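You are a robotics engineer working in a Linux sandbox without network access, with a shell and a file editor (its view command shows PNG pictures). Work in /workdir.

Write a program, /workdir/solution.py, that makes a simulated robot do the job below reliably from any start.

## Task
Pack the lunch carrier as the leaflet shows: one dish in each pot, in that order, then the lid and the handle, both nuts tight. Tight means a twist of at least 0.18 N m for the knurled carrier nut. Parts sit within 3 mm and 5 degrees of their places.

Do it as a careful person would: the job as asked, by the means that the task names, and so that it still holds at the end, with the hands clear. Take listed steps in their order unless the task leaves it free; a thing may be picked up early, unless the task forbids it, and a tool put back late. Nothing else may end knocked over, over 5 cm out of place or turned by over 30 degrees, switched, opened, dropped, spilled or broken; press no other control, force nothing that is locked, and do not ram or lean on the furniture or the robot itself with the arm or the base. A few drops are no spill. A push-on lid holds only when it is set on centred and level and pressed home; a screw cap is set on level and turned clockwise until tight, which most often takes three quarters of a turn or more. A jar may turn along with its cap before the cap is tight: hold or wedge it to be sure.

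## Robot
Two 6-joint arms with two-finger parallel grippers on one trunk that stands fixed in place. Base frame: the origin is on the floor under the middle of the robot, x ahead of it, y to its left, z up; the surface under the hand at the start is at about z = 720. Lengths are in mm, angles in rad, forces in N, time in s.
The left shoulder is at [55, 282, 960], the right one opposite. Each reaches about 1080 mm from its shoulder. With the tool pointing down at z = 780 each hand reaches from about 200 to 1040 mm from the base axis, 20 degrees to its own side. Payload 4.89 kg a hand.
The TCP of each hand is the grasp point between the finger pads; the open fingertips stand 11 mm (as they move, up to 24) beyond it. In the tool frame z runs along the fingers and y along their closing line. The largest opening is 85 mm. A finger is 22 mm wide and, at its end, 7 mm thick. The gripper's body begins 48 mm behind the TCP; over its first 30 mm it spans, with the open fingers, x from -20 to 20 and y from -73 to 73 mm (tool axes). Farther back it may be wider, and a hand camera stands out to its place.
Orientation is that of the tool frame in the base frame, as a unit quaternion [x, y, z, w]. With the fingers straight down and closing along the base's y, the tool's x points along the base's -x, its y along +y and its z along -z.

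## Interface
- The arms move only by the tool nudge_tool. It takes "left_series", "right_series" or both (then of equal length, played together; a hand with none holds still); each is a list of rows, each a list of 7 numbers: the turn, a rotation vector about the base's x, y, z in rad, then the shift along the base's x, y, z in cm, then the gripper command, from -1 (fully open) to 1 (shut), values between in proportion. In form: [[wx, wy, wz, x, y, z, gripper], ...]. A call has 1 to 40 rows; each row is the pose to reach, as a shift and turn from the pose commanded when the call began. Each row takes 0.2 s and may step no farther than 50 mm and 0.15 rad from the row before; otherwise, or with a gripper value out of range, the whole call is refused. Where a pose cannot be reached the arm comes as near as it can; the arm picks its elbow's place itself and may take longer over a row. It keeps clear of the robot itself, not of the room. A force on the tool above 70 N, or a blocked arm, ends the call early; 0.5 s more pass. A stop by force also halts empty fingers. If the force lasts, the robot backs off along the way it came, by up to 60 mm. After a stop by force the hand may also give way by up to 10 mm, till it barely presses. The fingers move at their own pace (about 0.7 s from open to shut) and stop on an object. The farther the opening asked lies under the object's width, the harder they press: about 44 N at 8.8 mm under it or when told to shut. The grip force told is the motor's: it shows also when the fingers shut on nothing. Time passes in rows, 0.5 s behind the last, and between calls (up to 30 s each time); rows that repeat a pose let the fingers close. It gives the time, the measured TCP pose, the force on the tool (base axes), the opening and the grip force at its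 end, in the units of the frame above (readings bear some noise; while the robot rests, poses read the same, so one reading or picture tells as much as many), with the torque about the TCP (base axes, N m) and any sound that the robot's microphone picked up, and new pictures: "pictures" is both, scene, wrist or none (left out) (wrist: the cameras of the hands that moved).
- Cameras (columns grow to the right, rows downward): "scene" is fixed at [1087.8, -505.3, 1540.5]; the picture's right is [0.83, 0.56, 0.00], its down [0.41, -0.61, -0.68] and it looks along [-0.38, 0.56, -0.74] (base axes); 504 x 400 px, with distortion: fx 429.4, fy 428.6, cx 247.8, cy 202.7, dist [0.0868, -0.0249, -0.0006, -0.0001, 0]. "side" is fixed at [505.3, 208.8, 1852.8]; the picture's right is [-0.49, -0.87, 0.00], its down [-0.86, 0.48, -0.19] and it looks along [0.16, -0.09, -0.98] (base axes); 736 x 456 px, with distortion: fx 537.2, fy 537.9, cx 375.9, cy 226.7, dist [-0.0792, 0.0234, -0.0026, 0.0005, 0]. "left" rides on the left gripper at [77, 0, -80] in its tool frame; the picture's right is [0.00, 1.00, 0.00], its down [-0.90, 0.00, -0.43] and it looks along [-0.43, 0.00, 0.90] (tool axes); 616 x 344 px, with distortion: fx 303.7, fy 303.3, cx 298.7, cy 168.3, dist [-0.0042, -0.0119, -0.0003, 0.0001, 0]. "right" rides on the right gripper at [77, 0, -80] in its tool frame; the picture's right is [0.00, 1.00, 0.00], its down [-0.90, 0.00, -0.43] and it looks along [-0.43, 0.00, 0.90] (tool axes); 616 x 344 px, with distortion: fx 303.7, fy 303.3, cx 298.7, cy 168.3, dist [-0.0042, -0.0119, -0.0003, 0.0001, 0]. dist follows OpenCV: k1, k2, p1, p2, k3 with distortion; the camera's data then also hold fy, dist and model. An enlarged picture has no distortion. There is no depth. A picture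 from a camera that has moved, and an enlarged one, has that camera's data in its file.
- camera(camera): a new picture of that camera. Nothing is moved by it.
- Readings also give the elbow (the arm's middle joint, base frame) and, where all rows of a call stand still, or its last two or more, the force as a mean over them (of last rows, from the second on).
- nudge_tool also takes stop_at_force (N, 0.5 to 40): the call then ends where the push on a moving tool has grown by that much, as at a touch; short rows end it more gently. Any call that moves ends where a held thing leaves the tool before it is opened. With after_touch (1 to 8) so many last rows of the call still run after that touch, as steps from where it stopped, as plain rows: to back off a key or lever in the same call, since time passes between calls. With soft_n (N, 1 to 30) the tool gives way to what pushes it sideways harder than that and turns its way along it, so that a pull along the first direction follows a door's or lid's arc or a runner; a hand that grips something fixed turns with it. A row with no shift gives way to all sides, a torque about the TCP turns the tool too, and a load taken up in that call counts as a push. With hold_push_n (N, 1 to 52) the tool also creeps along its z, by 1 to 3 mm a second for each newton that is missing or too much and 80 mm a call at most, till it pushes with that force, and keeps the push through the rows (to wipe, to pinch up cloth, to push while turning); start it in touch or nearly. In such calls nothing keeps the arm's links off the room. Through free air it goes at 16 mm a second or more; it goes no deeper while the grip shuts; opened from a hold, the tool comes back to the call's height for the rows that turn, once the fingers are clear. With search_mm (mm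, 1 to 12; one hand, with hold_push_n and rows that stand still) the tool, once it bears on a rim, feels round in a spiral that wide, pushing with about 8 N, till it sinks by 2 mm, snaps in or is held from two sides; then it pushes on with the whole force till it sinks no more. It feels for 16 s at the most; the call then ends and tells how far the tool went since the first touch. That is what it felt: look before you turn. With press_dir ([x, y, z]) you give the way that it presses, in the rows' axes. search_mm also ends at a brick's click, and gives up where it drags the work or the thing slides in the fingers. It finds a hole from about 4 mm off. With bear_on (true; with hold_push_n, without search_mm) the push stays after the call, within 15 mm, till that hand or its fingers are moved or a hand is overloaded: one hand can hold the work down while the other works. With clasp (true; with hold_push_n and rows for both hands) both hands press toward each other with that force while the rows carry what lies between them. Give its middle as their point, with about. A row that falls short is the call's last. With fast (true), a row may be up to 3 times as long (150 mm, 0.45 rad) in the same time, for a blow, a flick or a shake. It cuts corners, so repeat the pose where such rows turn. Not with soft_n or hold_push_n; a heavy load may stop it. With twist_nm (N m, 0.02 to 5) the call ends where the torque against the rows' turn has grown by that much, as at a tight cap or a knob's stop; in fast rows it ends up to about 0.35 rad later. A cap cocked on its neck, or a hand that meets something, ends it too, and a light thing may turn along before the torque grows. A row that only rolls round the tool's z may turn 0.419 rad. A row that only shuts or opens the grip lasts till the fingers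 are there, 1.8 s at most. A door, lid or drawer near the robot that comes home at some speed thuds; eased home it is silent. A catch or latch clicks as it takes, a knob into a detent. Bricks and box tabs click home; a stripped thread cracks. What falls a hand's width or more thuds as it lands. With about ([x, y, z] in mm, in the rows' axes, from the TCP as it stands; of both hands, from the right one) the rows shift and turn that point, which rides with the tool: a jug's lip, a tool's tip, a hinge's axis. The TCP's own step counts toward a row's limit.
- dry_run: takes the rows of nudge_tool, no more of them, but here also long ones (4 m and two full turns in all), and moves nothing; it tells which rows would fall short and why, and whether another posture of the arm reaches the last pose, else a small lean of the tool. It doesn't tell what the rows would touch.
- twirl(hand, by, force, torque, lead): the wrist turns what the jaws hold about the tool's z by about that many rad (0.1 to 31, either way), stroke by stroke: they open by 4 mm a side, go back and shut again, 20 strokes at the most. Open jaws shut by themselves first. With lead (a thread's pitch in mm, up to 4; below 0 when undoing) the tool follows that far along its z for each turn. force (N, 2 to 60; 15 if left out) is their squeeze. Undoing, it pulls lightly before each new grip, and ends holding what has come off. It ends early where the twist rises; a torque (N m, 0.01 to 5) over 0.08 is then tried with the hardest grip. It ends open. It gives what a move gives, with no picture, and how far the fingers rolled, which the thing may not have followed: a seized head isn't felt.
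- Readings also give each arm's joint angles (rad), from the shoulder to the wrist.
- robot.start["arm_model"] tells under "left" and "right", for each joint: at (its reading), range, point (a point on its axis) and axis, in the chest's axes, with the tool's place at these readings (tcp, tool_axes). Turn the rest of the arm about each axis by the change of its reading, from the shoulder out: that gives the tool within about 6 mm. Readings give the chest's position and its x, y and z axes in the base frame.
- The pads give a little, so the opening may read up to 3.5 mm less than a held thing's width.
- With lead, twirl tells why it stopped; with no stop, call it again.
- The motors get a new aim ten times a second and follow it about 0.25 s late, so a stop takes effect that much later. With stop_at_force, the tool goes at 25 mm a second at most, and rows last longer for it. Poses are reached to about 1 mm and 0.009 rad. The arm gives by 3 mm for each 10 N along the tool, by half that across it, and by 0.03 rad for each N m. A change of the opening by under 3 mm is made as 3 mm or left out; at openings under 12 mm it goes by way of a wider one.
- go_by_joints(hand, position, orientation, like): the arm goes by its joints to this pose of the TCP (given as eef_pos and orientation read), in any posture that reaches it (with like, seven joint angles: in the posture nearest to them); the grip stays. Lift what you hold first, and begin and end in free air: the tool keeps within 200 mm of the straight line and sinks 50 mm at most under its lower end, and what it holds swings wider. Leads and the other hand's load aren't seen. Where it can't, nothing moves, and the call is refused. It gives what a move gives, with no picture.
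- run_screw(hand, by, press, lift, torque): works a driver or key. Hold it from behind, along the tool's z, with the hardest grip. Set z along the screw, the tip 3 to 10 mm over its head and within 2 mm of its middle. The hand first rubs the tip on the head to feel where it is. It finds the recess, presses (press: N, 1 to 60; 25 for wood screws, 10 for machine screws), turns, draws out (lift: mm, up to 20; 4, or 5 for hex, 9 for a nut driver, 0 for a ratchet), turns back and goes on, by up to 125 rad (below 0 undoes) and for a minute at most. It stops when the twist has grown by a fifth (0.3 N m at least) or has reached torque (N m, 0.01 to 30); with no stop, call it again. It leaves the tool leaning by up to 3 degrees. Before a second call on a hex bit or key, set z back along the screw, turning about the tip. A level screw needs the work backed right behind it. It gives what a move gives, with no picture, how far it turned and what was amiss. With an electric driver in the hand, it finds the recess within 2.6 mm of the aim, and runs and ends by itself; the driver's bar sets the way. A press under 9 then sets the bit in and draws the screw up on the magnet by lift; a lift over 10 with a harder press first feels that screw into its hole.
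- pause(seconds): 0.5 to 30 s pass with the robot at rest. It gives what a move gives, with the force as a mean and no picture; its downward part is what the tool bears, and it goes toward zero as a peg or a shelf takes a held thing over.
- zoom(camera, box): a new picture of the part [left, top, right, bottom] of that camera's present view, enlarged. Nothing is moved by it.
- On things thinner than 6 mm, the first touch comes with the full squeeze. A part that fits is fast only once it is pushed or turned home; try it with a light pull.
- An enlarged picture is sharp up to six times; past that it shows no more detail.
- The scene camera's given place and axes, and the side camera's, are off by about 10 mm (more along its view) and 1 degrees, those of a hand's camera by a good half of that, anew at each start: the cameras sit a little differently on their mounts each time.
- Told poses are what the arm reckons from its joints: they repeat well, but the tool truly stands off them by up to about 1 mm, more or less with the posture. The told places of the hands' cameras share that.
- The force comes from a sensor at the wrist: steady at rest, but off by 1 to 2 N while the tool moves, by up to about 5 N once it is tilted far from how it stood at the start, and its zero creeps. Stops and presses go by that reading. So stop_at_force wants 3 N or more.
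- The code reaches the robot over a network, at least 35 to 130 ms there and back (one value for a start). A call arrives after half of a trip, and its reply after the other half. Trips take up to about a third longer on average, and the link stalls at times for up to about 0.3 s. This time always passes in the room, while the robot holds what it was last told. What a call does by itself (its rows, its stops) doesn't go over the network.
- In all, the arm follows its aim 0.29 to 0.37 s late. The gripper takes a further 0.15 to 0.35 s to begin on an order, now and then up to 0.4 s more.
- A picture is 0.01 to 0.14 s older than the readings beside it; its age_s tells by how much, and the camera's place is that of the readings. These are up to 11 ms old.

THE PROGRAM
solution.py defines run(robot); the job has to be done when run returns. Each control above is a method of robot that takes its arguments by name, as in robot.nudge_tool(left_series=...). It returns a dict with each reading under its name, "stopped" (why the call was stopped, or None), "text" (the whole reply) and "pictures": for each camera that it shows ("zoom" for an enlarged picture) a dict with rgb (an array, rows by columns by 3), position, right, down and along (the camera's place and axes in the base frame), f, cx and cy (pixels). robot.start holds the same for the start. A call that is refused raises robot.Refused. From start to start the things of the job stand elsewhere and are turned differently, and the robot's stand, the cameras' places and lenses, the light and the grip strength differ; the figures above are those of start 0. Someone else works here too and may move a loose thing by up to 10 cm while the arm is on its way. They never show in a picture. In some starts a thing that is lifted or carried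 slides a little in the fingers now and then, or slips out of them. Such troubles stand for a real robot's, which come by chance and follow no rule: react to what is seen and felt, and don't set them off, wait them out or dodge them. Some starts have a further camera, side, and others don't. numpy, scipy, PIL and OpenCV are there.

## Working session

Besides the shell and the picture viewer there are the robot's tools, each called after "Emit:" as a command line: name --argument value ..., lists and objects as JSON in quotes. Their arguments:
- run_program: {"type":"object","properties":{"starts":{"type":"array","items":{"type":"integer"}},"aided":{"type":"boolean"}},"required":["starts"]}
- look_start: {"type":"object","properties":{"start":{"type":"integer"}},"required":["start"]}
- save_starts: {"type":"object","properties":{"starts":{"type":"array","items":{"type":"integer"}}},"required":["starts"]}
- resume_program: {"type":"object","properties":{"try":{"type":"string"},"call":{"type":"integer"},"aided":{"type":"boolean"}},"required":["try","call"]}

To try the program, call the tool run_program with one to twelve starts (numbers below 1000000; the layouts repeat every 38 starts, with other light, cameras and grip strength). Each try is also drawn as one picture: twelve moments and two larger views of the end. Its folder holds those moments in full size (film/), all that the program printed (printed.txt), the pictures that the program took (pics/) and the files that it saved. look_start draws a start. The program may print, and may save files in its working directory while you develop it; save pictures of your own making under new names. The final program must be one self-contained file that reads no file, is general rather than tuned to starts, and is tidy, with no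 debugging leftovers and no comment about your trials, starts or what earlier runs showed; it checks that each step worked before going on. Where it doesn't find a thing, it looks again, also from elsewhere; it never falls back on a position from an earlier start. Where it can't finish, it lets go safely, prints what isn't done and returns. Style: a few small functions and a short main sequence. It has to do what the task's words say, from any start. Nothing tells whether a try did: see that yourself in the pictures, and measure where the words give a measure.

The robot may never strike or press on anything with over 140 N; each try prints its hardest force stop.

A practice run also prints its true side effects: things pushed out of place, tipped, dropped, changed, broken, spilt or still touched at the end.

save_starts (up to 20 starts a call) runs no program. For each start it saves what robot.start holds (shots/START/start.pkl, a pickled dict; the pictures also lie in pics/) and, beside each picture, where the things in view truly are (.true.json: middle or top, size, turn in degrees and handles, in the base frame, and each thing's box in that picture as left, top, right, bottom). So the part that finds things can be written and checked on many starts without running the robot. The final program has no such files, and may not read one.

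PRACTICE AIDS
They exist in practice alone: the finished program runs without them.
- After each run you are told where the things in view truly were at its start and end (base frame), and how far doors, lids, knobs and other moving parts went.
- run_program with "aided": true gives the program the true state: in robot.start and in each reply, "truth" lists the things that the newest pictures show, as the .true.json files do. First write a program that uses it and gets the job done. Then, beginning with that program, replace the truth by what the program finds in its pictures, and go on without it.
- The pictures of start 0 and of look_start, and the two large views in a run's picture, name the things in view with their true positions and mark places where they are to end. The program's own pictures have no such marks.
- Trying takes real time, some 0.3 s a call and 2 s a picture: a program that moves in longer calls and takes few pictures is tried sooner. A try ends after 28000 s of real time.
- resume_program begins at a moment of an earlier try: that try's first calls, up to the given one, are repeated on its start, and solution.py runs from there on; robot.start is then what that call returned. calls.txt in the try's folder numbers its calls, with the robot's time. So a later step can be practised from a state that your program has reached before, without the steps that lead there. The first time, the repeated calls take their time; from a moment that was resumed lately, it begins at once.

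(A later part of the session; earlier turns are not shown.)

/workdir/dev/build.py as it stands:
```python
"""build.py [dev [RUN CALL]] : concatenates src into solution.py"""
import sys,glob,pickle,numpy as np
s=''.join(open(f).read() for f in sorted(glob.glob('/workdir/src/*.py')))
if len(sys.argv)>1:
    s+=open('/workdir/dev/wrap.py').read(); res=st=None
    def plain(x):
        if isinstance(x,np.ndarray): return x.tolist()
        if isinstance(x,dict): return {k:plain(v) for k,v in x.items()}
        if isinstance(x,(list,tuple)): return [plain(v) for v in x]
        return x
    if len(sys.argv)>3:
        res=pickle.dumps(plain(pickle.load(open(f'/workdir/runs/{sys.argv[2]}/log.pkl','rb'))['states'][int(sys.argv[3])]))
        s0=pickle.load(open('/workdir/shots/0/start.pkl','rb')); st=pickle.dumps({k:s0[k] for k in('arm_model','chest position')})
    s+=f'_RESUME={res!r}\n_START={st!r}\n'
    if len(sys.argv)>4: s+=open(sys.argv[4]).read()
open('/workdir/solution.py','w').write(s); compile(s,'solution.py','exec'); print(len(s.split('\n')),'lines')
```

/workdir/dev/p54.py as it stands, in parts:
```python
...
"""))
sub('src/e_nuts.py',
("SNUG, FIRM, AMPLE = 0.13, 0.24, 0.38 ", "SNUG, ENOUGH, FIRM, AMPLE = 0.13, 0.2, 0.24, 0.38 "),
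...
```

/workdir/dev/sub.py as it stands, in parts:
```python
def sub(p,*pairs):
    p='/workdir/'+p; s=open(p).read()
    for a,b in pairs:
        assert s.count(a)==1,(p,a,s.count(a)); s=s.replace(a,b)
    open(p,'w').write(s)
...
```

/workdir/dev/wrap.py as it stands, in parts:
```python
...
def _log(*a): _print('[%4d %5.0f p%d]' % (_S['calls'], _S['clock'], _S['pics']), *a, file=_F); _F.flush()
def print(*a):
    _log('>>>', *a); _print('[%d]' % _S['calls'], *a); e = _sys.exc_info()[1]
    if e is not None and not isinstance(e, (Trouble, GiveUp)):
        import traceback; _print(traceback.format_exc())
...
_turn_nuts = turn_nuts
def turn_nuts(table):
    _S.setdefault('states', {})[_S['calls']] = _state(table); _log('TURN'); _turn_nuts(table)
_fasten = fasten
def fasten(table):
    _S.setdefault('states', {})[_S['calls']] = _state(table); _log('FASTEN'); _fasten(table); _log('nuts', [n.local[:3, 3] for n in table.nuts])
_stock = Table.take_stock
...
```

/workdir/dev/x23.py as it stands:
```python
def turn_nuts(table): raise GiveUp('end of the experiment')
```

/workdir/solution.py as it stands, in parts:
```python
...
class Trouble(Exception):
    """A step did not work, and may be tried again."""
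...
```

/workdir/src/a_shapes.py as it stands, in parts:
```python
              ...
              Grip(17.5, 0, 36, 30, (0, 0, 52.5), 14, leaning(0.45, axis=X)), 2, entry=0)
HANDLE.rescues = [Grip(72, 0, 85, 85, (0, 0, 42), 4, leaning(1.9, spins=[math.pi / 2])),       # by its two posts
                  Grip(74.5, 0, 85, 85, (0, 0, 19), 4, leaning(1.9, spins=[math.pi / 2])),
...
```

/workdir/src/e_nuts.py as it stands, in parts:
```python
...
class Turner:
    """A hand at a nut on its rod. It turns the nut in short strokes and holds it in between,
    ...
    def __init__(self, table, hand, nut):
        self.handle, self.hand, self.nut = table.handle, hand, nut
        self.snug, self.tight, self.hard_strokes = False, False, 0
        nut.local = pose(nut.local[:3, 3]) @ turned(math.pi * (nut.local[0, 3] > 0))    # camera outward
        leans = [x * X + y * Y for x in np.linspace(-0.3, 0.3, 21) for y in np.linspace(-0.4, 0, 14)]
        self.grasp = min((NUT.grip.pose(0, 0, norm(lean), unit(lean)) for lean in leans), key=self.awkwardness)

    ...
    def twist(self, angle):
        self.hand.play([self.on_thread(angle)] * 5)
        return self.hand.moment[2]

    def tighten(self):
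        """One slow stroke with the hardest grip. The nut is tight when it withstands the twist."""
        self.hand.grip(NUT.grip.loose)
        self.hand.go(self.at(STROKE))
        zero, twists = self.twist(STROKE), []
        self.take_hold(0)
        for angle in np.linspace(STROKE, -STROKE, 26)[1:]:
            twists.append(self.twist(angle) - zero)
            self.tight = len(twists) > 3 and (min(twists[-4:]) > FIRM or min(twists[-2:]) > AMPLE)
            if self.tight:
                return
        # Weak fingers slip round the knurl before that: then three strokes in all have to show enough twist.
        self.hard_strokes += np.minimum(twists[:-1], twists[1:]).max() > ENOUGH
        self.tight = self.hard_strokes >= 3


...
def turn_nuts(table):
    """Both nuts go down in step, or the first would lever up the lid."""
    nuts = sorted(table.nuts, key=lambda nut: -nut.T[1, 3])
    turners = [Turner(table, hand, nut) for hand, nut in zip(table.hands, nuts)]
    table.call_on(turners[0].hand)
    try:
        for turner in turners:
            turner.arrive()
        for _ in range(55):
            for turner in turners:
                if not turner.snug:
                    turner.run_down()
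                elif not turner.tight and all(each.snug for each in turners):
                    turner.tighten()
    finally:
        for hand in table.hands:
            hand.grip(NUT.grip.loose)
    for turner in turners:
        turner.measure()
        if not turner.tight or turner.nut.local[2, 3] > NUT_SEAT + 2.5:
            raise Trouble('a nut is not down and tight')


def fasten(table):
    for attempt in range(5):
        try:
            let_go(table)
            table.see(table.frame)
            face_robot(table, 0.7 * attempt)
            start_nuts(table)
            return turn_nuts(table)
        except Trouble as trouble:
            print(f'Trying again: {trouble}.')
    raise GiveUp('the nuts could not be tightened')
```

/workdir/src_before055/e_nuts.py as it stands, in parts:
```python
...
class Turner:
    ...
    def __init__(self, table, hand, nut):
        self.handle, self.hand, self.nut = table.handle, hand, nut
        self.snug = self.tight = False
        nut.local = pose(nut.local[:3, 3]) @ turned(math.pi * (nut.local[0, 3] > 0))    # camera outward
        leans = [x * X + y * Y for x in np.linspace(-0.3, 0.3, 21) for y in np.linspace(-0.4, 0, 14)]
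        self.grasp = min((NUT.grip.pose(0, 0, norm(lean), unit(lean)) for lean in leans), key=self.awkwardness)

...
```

View /workdir/runs/055_start333/film.png

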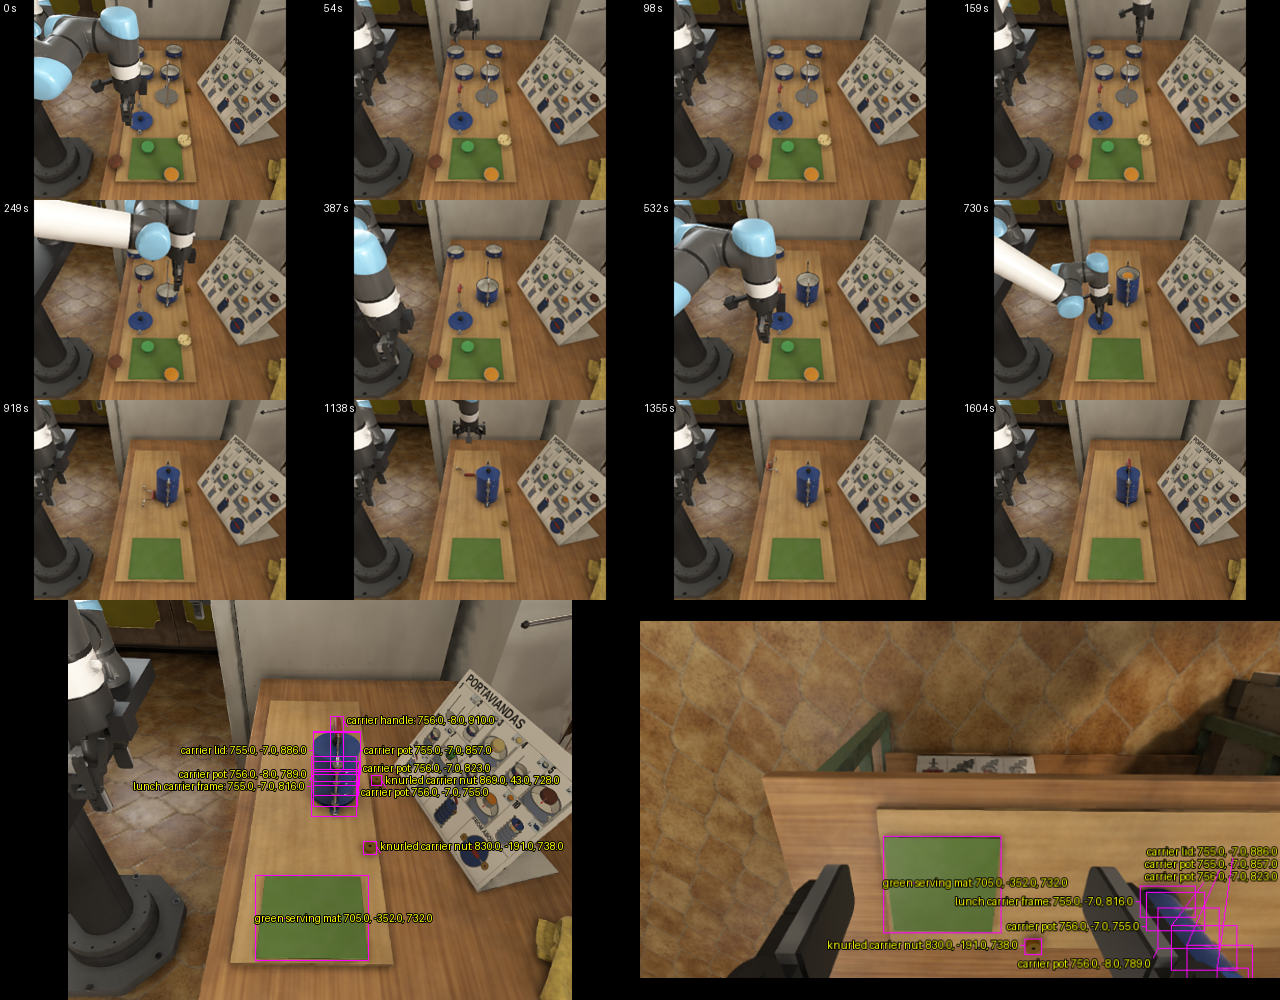

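```bash
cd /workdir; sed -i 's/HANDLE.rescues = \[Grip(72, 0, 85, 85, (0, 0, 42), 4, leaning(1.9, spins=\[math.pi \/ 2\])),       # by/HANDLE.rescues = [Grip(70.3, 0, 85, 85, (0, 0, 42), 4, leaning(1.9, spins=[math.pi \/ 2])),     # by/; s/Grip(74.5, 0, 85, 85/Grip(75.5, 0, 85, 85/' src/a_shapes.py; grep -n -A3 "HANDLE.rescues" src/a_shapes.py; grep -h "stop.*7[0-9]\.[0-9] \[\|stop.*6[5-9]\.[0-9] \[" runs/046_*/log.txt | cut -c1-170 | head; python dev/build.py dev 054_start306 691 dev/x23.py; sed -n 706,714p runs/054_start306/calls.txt
```

```text
232:HANDLE.rescues = [Grip(70.3, 0, 85, 85, (0, 0, 42), 4, leaning(1.9, spins=[math.pi / 2])),     # by its two posts
233-                  Grip(75.5, 0, 85, 85, (0, 0, 19), 4, leaning(1.9, spins=[math.pi / 2])),
234-                  replace(HANDLE.grip, point=(0, 0, 47.5), bite=3.5, ways=leaning(1.6, (0, 0.3, -0.3), axis=X))]
235-NUT = Kind('nut', [Piece([(13.5, 7), (13.5, 16)], rings=[(13.5, 7), (13.5, 16)], outline=0.7),
[ 489   800 p97]    stop right stopped in row 8 (right hand): the force on the tool changed [835.7, -308.8, 750.9] [-0.2, 0.3, 0.7] 71.2 []
[ 511   889 p102]    stop right stopped in row 9 (right hand): the force on the tool changed [837.4, -312.9, 752.8] [-0.2, -0.1, 1.8] 69.2 []
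[ 452   763 p94]    stop left stopped in row 8 (left hand): the force on the tool changed  [810.3, 343.5, 750.2] [-0.4, 0.3, 0.4] 71.2 []
[ 500   992 p109]    stop left stopped in row 7 (left hand): the force on the tool changed  [810.1, 343.9, 751.4] [-0.2, 0.9, 0.7] 69.2 []
[ 544  1145 p119]    stop left stopped in row 8 (left hand): the force on the tool changed  [814.5, 341.0, 748.6] [2.0, 1.0, 1.5] 70.5 []
[ 465   848 p94]    stop left stopped in row 8 (left hand): the force on the tool changed  [778.0, -9.4, 749.4] [0.7, 1.3, 1.2] 70.9 []
1537 lines
706 1121.6 s nudge_tool
707 1123.3 s nudge_tool
708 1124.9 s nudge_tool
709 1126.6 s nudge_tool
710 1128.5 s nudge_tool
711 1128.5 s zoom
712 1130.4 s nudge_tool
713 1130.4 s zoom
714 1146.9 s nudge_tool
```

Emit:
resume_program --try "054_start306" --call 741

```text
start 306: the program ran to its end; ended at 1535 s after 179 calls; force stops 0; side effects: none; picture: runs/056_start306/film.png
truly, at the start (base frame, mm): lunch carrier frame middle [855.0, -7.0, 816.0], turned -90.0 degrees; carrier pot middle [877.0, 168.0, 749.0], turned -90.0 degrees; thick corn cake middle [686.0, -326.0, 742.0], turned 7.0 degrees; carrier pot middle [733.0, 168.0, 749.0], turned -90.0 degrees; pork patty middle [864.0, -145.0, 741.0], turned 68.0 degrees; carrier pot middle [937.0, 359.0, 749.0], turned 84.0 degrees; green sauce tub middle [779.0, -330.0, 745.0], turned -179.0 degrees; carrier pot middle [694.0, 426.0, 749.0], turned -26.0 degrees; little caramel flan middle [694.0, -406.0, 743.0], turned 66.0 degrees; carrier lid middle [733.0, -172.0, 744.0], turned -90.0 degrees; carrier handle middle [720.0, -7.0, 760.0], turned -90.0 degrees; knurled carrier nut middle [975.0, 133.0, 728.0], turned -111.0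 degrees; knurled carrier nut middle [904.0, -241.0, 738.0], turned -139.0 degrees; green serving mat middle [805.0, -352.0, 732.0], turned -90.0 degrees; lunch board middle [805.0, -7.0, 725.0], turned -90.0 degrees
truly, at the end (base frame, mm): lunch carrier frame middle [855.0, -8.0, 816.0], turned -90.0 degrees; carrier pot middle [855.0, -8.0, 755.0], turned -90.0 degrees; thick corn cake middle [855.0, -8.0, 752.0], turned 96.0 degrees; carrier pot middle [855.0, -7.0, 789.0], turned -90.0 degrees; pork patty middle [855.0, -9.0, 787.0], turned 70.0 degrees; carrier pot middle [855.0, -8.0, 823.0], turned 90.0 degrees; green sauce tub middle [854.0, -9.0, 821.0], turned -105.0 degrees; carrier pot middle [855.0, -8.0, 857.0], turned -90.0 degrees; little caramel flan middle [855.0, -7.0, 854.0], turned -9.0 degrees; carrier lid middle [856.0, -8.0, 886.0], turned -90.0 degrees; carrier handle middle [855.0, -8.0, 910.0], turned -89.0 degrees; knurled carrier nut middle [855.0, 60.0, 898.0], turned -152.0 degrees; knurled carrier nut middle [855.0, -76.0, 898.0], turned -88.0 degrees
[36] Trying again: the nut was not where it had been.
[127] Trying again: the nut slipped out of the fingers.
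[176] The job is not done: end of the experiment.
[177] END 1534 s
```

```bash
cd /workdir; grep -v "see handle\|carrier 0" runs/056_start306/log.txt | cut -c1-210
```

```text
[   0     0 p0] FASTEN
[   4  1185 p2] PACK nut
[   4  1185 p2] PLAN nut 1 ('right', array([-0. , -0.1,  0. ]), array([ 0.1 , -0.02,  1.32])) 1.1s
[  12  1205 p6]  see nut right match 0.29 [ 891.5 -253.4  723.3] yaw 35.9 tilt 35.9 1.9s
[  16  1210 p8]  see nut right match 0.29 [ 893.2 -253.2  724.8] yaw -8.2 tilt 34.3 1.9s
[  20  1216 p10]  see nut right match 0.87 [858.1 -69.1 860.7] yaw 93.9 tilt 39.3 0.5s
[  20  1216 p10]    implausible nut
[  36  1237 p17]  see nut right match 0.70 [ 874.  -200.2  745.6] yaw -178.4 tilt 176.5 1.6s
[  36  1237 p17] >>> Trying again: the nut was not where it had been.
[  44  1248 p21]  see nut right match 0.71 [ 873.9 -200.2  745.7] yaw -145.3 tilt 176.7 0.1s
[  44  1248 p21] PLAN nut 1 None 0.6s
[  44  1248 p21] PLAN nut 6 None 0.7s
[  44  1248 p21] PLAN nut 18 None 0.8s
[  44  1248 p21] PLAN nut 18 ('right', array([ 0.24, -0.65,  0.36]), array([ 0.93, -0.  , -1.57])) 0.9s
[  48  1254 p23]  see nut right match 0.72 [ 873.4 -200.4  746.5] yaw -145.8 tilt 176.7 0.1s
[  52  1260 p24]  see nut right match 0.72 [ 873.6 -200.4  746. ] yaw -145.2 tilt 176.8 0.1s
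[  62  1282 p24]    stop right stopped in row 8 (right hand): the force on the tool changed [733.6, -182.3, 754.9] [-1.1, 0.0, 5.0] 26.7 []
[  62  1282 p24]    release nut [ 733.59 -172.06  742.91] gf 19.1
[  74  1312 p28]  see nut right match 0.77 [ 739.3 -171.4  742.7] yaw 176.8 tilt 90.3 0.1s
[  74  1312 p28] PLAN nut 1 ('right', array([-0.58,  0.  ,  1.57]), array([ 0.97, -0.25,  1.32])) 0.7s
[  82  1322 p32]  see nut right match 0.76 [ 739.3 -171.3  743. ] yaw -4.0 tilt 90.6 0.1s
[  86  1330 p33]  see nut right match 0.76 [ 739.4 -171.4  743.2] yaw -177.0 tilt 90.2 0.1s
[  94  1344 p34]    load ['nut 0.86', 'frame 0.75'] w 26.0 19.7 d [-1.74 -0.42  3.23] [1.69 3.72 0.06] frame d [1.42 2.18] | [856.8 -71.9 947.6] yaw 76.0 tilt 4.4 | [856.9  -5.1 730. ] yaw -89.5 tilt 0.0
[  97  1349 p34]    stop right stopped in row 9 (right hand): the force on the tool changed [850.9, -93.9, 927.2] [-1.0, 0.3, 5.1] 26.0 []
[  98  1354 p34]    stop right stopped in row 3 (right hand): it sank and bears again, or i [850.1, -91.9, 914.4] [-1.0, 0.2, 4.9] 26.0 ['the right tool went since the first touch: [-0.9, 2.1, -12.8]']
[  98  1354 p34]    release nut [ 65.96  -1.47 159.45] gf 19.1
[ 110  1382 p38]  see nut right match 0.92 [855.1 -75.3 889.2] yaw 68.4 tilt 0.0 0.1s
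[ 110  1382 p38] PACK nut
[ 110  1382 p38] PLAN nut 1 ('left', array([-0.08, -0.29, -0.26]), array([-0.26, -0.15, -1.05])) 0.4s
[ 119  1407 p42]  see nut left match 0.98 [976.2 133.7 719.7] yaw -38.2 tilt 0.0 0.1s
[ 123  1412 p43]  see nut left match 0.76 [975.8 133.5 720.5] yaw -49.1 tilt 0.0 0.1s
[ 127  1419 p43]    stop left stopped in row 5 (left hand): the held thing left the tool;  [969.7, 134.6, 792.2] [-1.5, 0.2, 1.3] 23.9 []
[ 127  1419 p43] >>> Trying again: the nut slipped out of the fingers.
[ 140  1455 p47]  see nut left match 0.94 [975.8 133.6 720.3] yaw -25.5 tilt 0.0 0.1s
[ 140  1455 p47] PLAN nut 1 ('left', array([-0.22, -0.39, -0.52]), array([-0.43, -0.12, -1.31])) 0.4s
[ 148  1476 p51]  see nut left match 0.98 [976.3 133.7 719.4] yaw -39.3 tilt 0.0 0.1s
[ 152  1483 p52]  see nut left match 0.75 [975.5 133.3 720.9] yaw -26.8 tilt 0.0 0.1s
[ 159  1495 p53]    load ['nut 0.95', 'frame 0.82'] w 26.4 18.3 d [-0.39  0.97 -0.51] [-0.42  0.25 -0.  ] frame d [ 0.6  -1.12] | [856.1  61.1 948.5] yaw -74.8 tilt 0.6 | [856.4  -8.1 730.5] yaw -89.9 tilt 0.0
[ 164  1504 p53]    stop left stopped in row 6 (left hand): the force on the tool changed  [852.9, 68.2, 921.9] [-1.9, 1.9, 0.0] 26.4 []
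[ 164  1504 p53]    release nut [-68.36  -0.26 159.78] gf 18.4
[ 176  1531 p57]  see nut left match 0.96 [856.1  60.6 889.8] yaw -79.0 tilt 0.0 0.1s
[ 176  1531 p57] >>> The job is not done: end of the experiment.
[ 177  1534 p57] >>> END 1534 s
```

```bash
cd /workdir; cat > dev/p57.py <<'E'
from sub import *
sub('src/e_nuts.py',
("        self.snug, self.tight, self.hard_strokes = False, False, 0\n",
 "        self.snug = self.tight = False\n        self.peaks = []     # of each slow stroke, the most twist that two readings in a row showed\n"),
("""            if self.tight:
                return
        # Weak fingers slip round the knurl before that: then three strokes in all have to show enough twist.
        self.hard_strokes += np.minimum(twists[:-1], twists[1:]).max() > ENOUGH
        self.tight = self.hard_strokes >= 3
""", """            if self.tight:
                break
        self.peaks.append(np.minimum(twists[:-1], twists[1:]).max())
        # Weak fingers slip round the knurl sooner: then three strokes have to show enough twist.
        self.tight = self.tight or sum(peak > ENOUGH for peak in self.peaks) >= 3
"""),
('''    """Both nuts go down in step, or the first would lever up the lid."""''',
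 '''    """Both nuts go down in step, or the first would lever up the lid. Gives the twists that they withstood."""'''),
("""            raise Trouble('a nut is not down and tight')
""", """            raise Trouble('a nut is not down and tight')
    return [max(turner.peaks) for turner in turners]
"""))
sub('src/f_main.py',
("""        fasten(table)
        print('The carrier is packed, and both nuts are tight.')
""", """        left, right = fasten(table)
        print(f'The carrier is packed, and the nuts are tight at {left:.2f} and {right:.2f} N m.')
"""))
sub('dev/wrap.py',
("_log('TURN'); _turn_nuts(table)", "_log('TURN'); return _turn_nuts(table)"),
("_fasten(table); _log('nuts', [n.local[:3, 3] for n in table.nuts])", "r = _fasten(table); _log('nuts', [n.local[:3, 3] for n in table.nuts]); return r"))
E
PYTHONPATH=dev:$PYTHONPATH python dev/p57.py && python dev/build.py && cat > dev/t94.py <<'E'
"""replays logged twists through the new tighten()"""
from lib import *
import re
class H:
    def grip(s,*a): pass
    go=grip
for run in ('054_start304','054_start319','047_start289'):
    T={}
    for l in open(f'runs/{run}/log.txt'):
        m=re.search(r'tighten (\w+) strokes (\S+) (.*) (True|False)',l)
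        if not m or not m[3].strip(): continue
        t=T.get(m[1])
        if t is None:
            t=T[m[1]]=Turner.__new__(Turner); t.hand=H(); t.peaks=[]; t.tight=False; t.at=t.take_hold=lambda *a:None
        if t.tight: continue
        it=iter([0]+[float(x) for x in m[3].split()]); t.twist=lambda a:next(it,0)
        t.tighten()
        if t.tight: print(run,m[1],m[2],np.round(t.peaks,2),f'{max(t.peaks):.2f}')
E
PYTHONPATH=dev:$PYTHONPATH python dev/t94.py; python -m pyflakes solution.py 2>&1 | head; grep -n "#" solution.py | grep -iv "^[0-9]*:# ---" | cut -c1-170; grep -n "open(\|pickle\|truth" solution.py; tail -30 solution.py; awk 'length>125' solution.py | wc -l; cp solution.py dev/final_057.py
```

```text
1405 lines
054_start304 left 43.0 [0.13 0.17 0.24 0.27 0.23] 0.27
054_start304 right 43.0 [0.13 0.16 0.29 0.22 0.27] 0.29
054_start319 left 40.0 [0.17 0.28] 0.28
054_start319 right 40.0 [0.12 0.26 0.31] 0.31
047_start289 right 41.0 [0.13 0.23 0.29] 0.29
python3.13: No module named pyflakes
93:    profile: list       # (radius, height) pairs
96:    rings: list = ()    # (radius, height) of the circles that show on its top or underside
97:    outline: float = 0  # how far its outline can be trusted to show: polished flanks mirror the table
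98:    weight: float = 1   # of its edges in a fit
144:BOARD = 730                     # about the height of what the parts stand on
145:DOWN = turned(math.pi, Y)       # fingers straight down, the camera on the robot's side
146:ROD_X, ROD_TOP = 68, 171.5      # the frame's rods; each part's x runs through its two ears
158:    width: float        # of what is between the fingers
159:    squeeze: float      # the opening to ask for
160:    wide: float         # the opening to come with, where there is room
161:    loose: float        # the opening to let go with
162:    point: tuple        # where the pads meet the part
163:    bite: float         # how far the fingertips reach past that point
164:    ways: list          # turns of the whole grasp: (about the part's axis, of the hand, lean, its axis)
165:    tighter: float = 0      # how much more to squeeze a dish that gave no hold
166:    wedged: bool = False    # the fingers are set to their gap first, and then slid down over it
170:        rise = 5 * abs(math.sin(lean))      # keeps the corner of a leaning finger off the table
178:    pieces: list        # its origin is the middle of its foot
179:    colour: tuple       # log red/green, log blue/green and log brightness, against the wood
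180:    patch: tuple        # radius and height of the patch that has this colour
182:    spins: int          # in how many ways, turned about its axis, it may be taken and put down
183:    entry: float = None     # the height at which a rod enters it
184:    shading: float = 1      # how much brightness counts in its edges, beside colour
185:    slack: float = 1.6      # by how many pixels its edges may stray from the model's
186:    rescues: list = ()      # to get it out of a bad place or posture, where that takes other grips
232:HANDLE.rescues = [Grip(70.3, 0, 85, 85, (0, 0, 42), 4, leaning(1.9, spins=[math.pi / 2])),     # by its two posts
255:        self.home = self.seat = None        # where it was picked up, and its place in the frame
306:WORK_AREA, CELL = ((460, 1080), (-560, 700)), 3     # where parts are looked for, and how finely
609:SAFE_HEIGHT = BOARD + 255       # here the hand and its load clear everything
611:ARM_RADIUS = 68                 # with a margin
612:PARKING = np.array([420, 330, SAFE_HEIGHT + 65])    # the left hand's; the other hand keeps 300 mm from it
613:EMPTY = 0.3                     # N: the grip force reads less with nothing between the fingers
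614:FINGER_STEP = 3.2               # about the least that the opening can change by
615:FINEST = 0.42                   # mm a pixel: pictures are enlarged no further
640:        self.mount, self.wood = np.eye(4), None     # the camera's error in place, and its colour of wood
794:SURVEY = {'left': (320, 110), 'right': (-440, -270, -90)}       # the y of each survey picture
795:STEREO = ((-50, -90), (-50, 90)), ((15, -45), (-125, 45))       # pairs of stations about a part
873:        tall = part.points[:, 2].max() > 800        # then the hand leans, or its fingers would hide the top
874:        middle = np.array([min(x, 900) + 25 * tall, min(y, 240), SAFE_HEIGHT + 75.0 * tall])     # clear of the wall
939:CARRYING = 1.28     # N of grip that carry a dish
940:PEEK = {LID: (-25, 0, 0), HANDLE: (0, 25, 0)}       # tool shifts that bring a rod into sight past the part
941:NUDGES = (0, 0), (1.1, 0), (-1.1, 0), (0, 1.1), (0, -1.1), (2.2, 0), (-2.2, 0)      # along the tool's x and y
968:    # A dish that gave no hold is taken across another way, so that no dent gets deeper.
1049:    # A squeezed dish looks smaller, so only a clear change of its bearing counts; it stays midway between the fingers.
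1074:    hover = hover_height(seat) + 32 * (kind is NUT)     # from nearer, a nut would hide its rod
1087:    # A dish may have sagged in the fingers and touch down early; a nut beside its rod goes too deep.
1101:        if hand.go(raised(hand.T, max(free - lift(), 0)), step=4, touch=7):     # it has caught, and is not to be forced
1151:    part.T = nearest_spin(part.kind, pose((x, y, 0)) @ seat, part.T)    # on the pot's flat floor it stands level
1189:    rise = LIFT if part.kind in DISHES else hover_height(part.seat)      # a dish may lean on its way down
1235:STROKE = 0.5        # the fingers clear the handle within this angle, either way
1236:SNUG, ENOUGH, FIRM, AMPLE = 0.13, 0.2, 0.24, 0.38        # twists in N m; the task asks for 0.18
1246:        self.peaks = []     # of each slow stroke, the most twist that two readings in a row showed
1247:        nut.local = pose(nut.local[:3, 3]) @ turned(math.pi * (nut.local[0, 3] > 0))    # camera outward
1310:        # Weak fingers slip round the knurl sooner: then three strokes have to show enough twist.
1402:    except Exception as reason:     # whatever it was, the hands are to let go safely
            face_robot(table, 0.7 * attempt)
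            start_nuts(table)
            return turn_nuts(table)
        except Trouble as trouble:
            print(f'Trying again: {trouble}.')
    raise GiveUp('the nuts could not be tightened')


def withdraw(table):
    for _ in range(3):
        try:
            let_go(table)
            for hand in table.hands:
                hand.park()
            return
        except Trouble as trouble:
            print(f'Trying again: {trouble}.')


def run(robot):
    table = Table(robot)
    try:
        table.take_stock()
        for part, seat in stacking_list(table):
            pack(table, part, seat)
        left, right = fasten(table)
        print(f'The carrier is packed, and the nuts are tight at {left:.2f} and {right:.2f} N m.')
    except Exception as reason:     # whatever it was, the hands are to let go safely
        print(f'The job is not done: {reason}.')
    withdraw(table)
0
```

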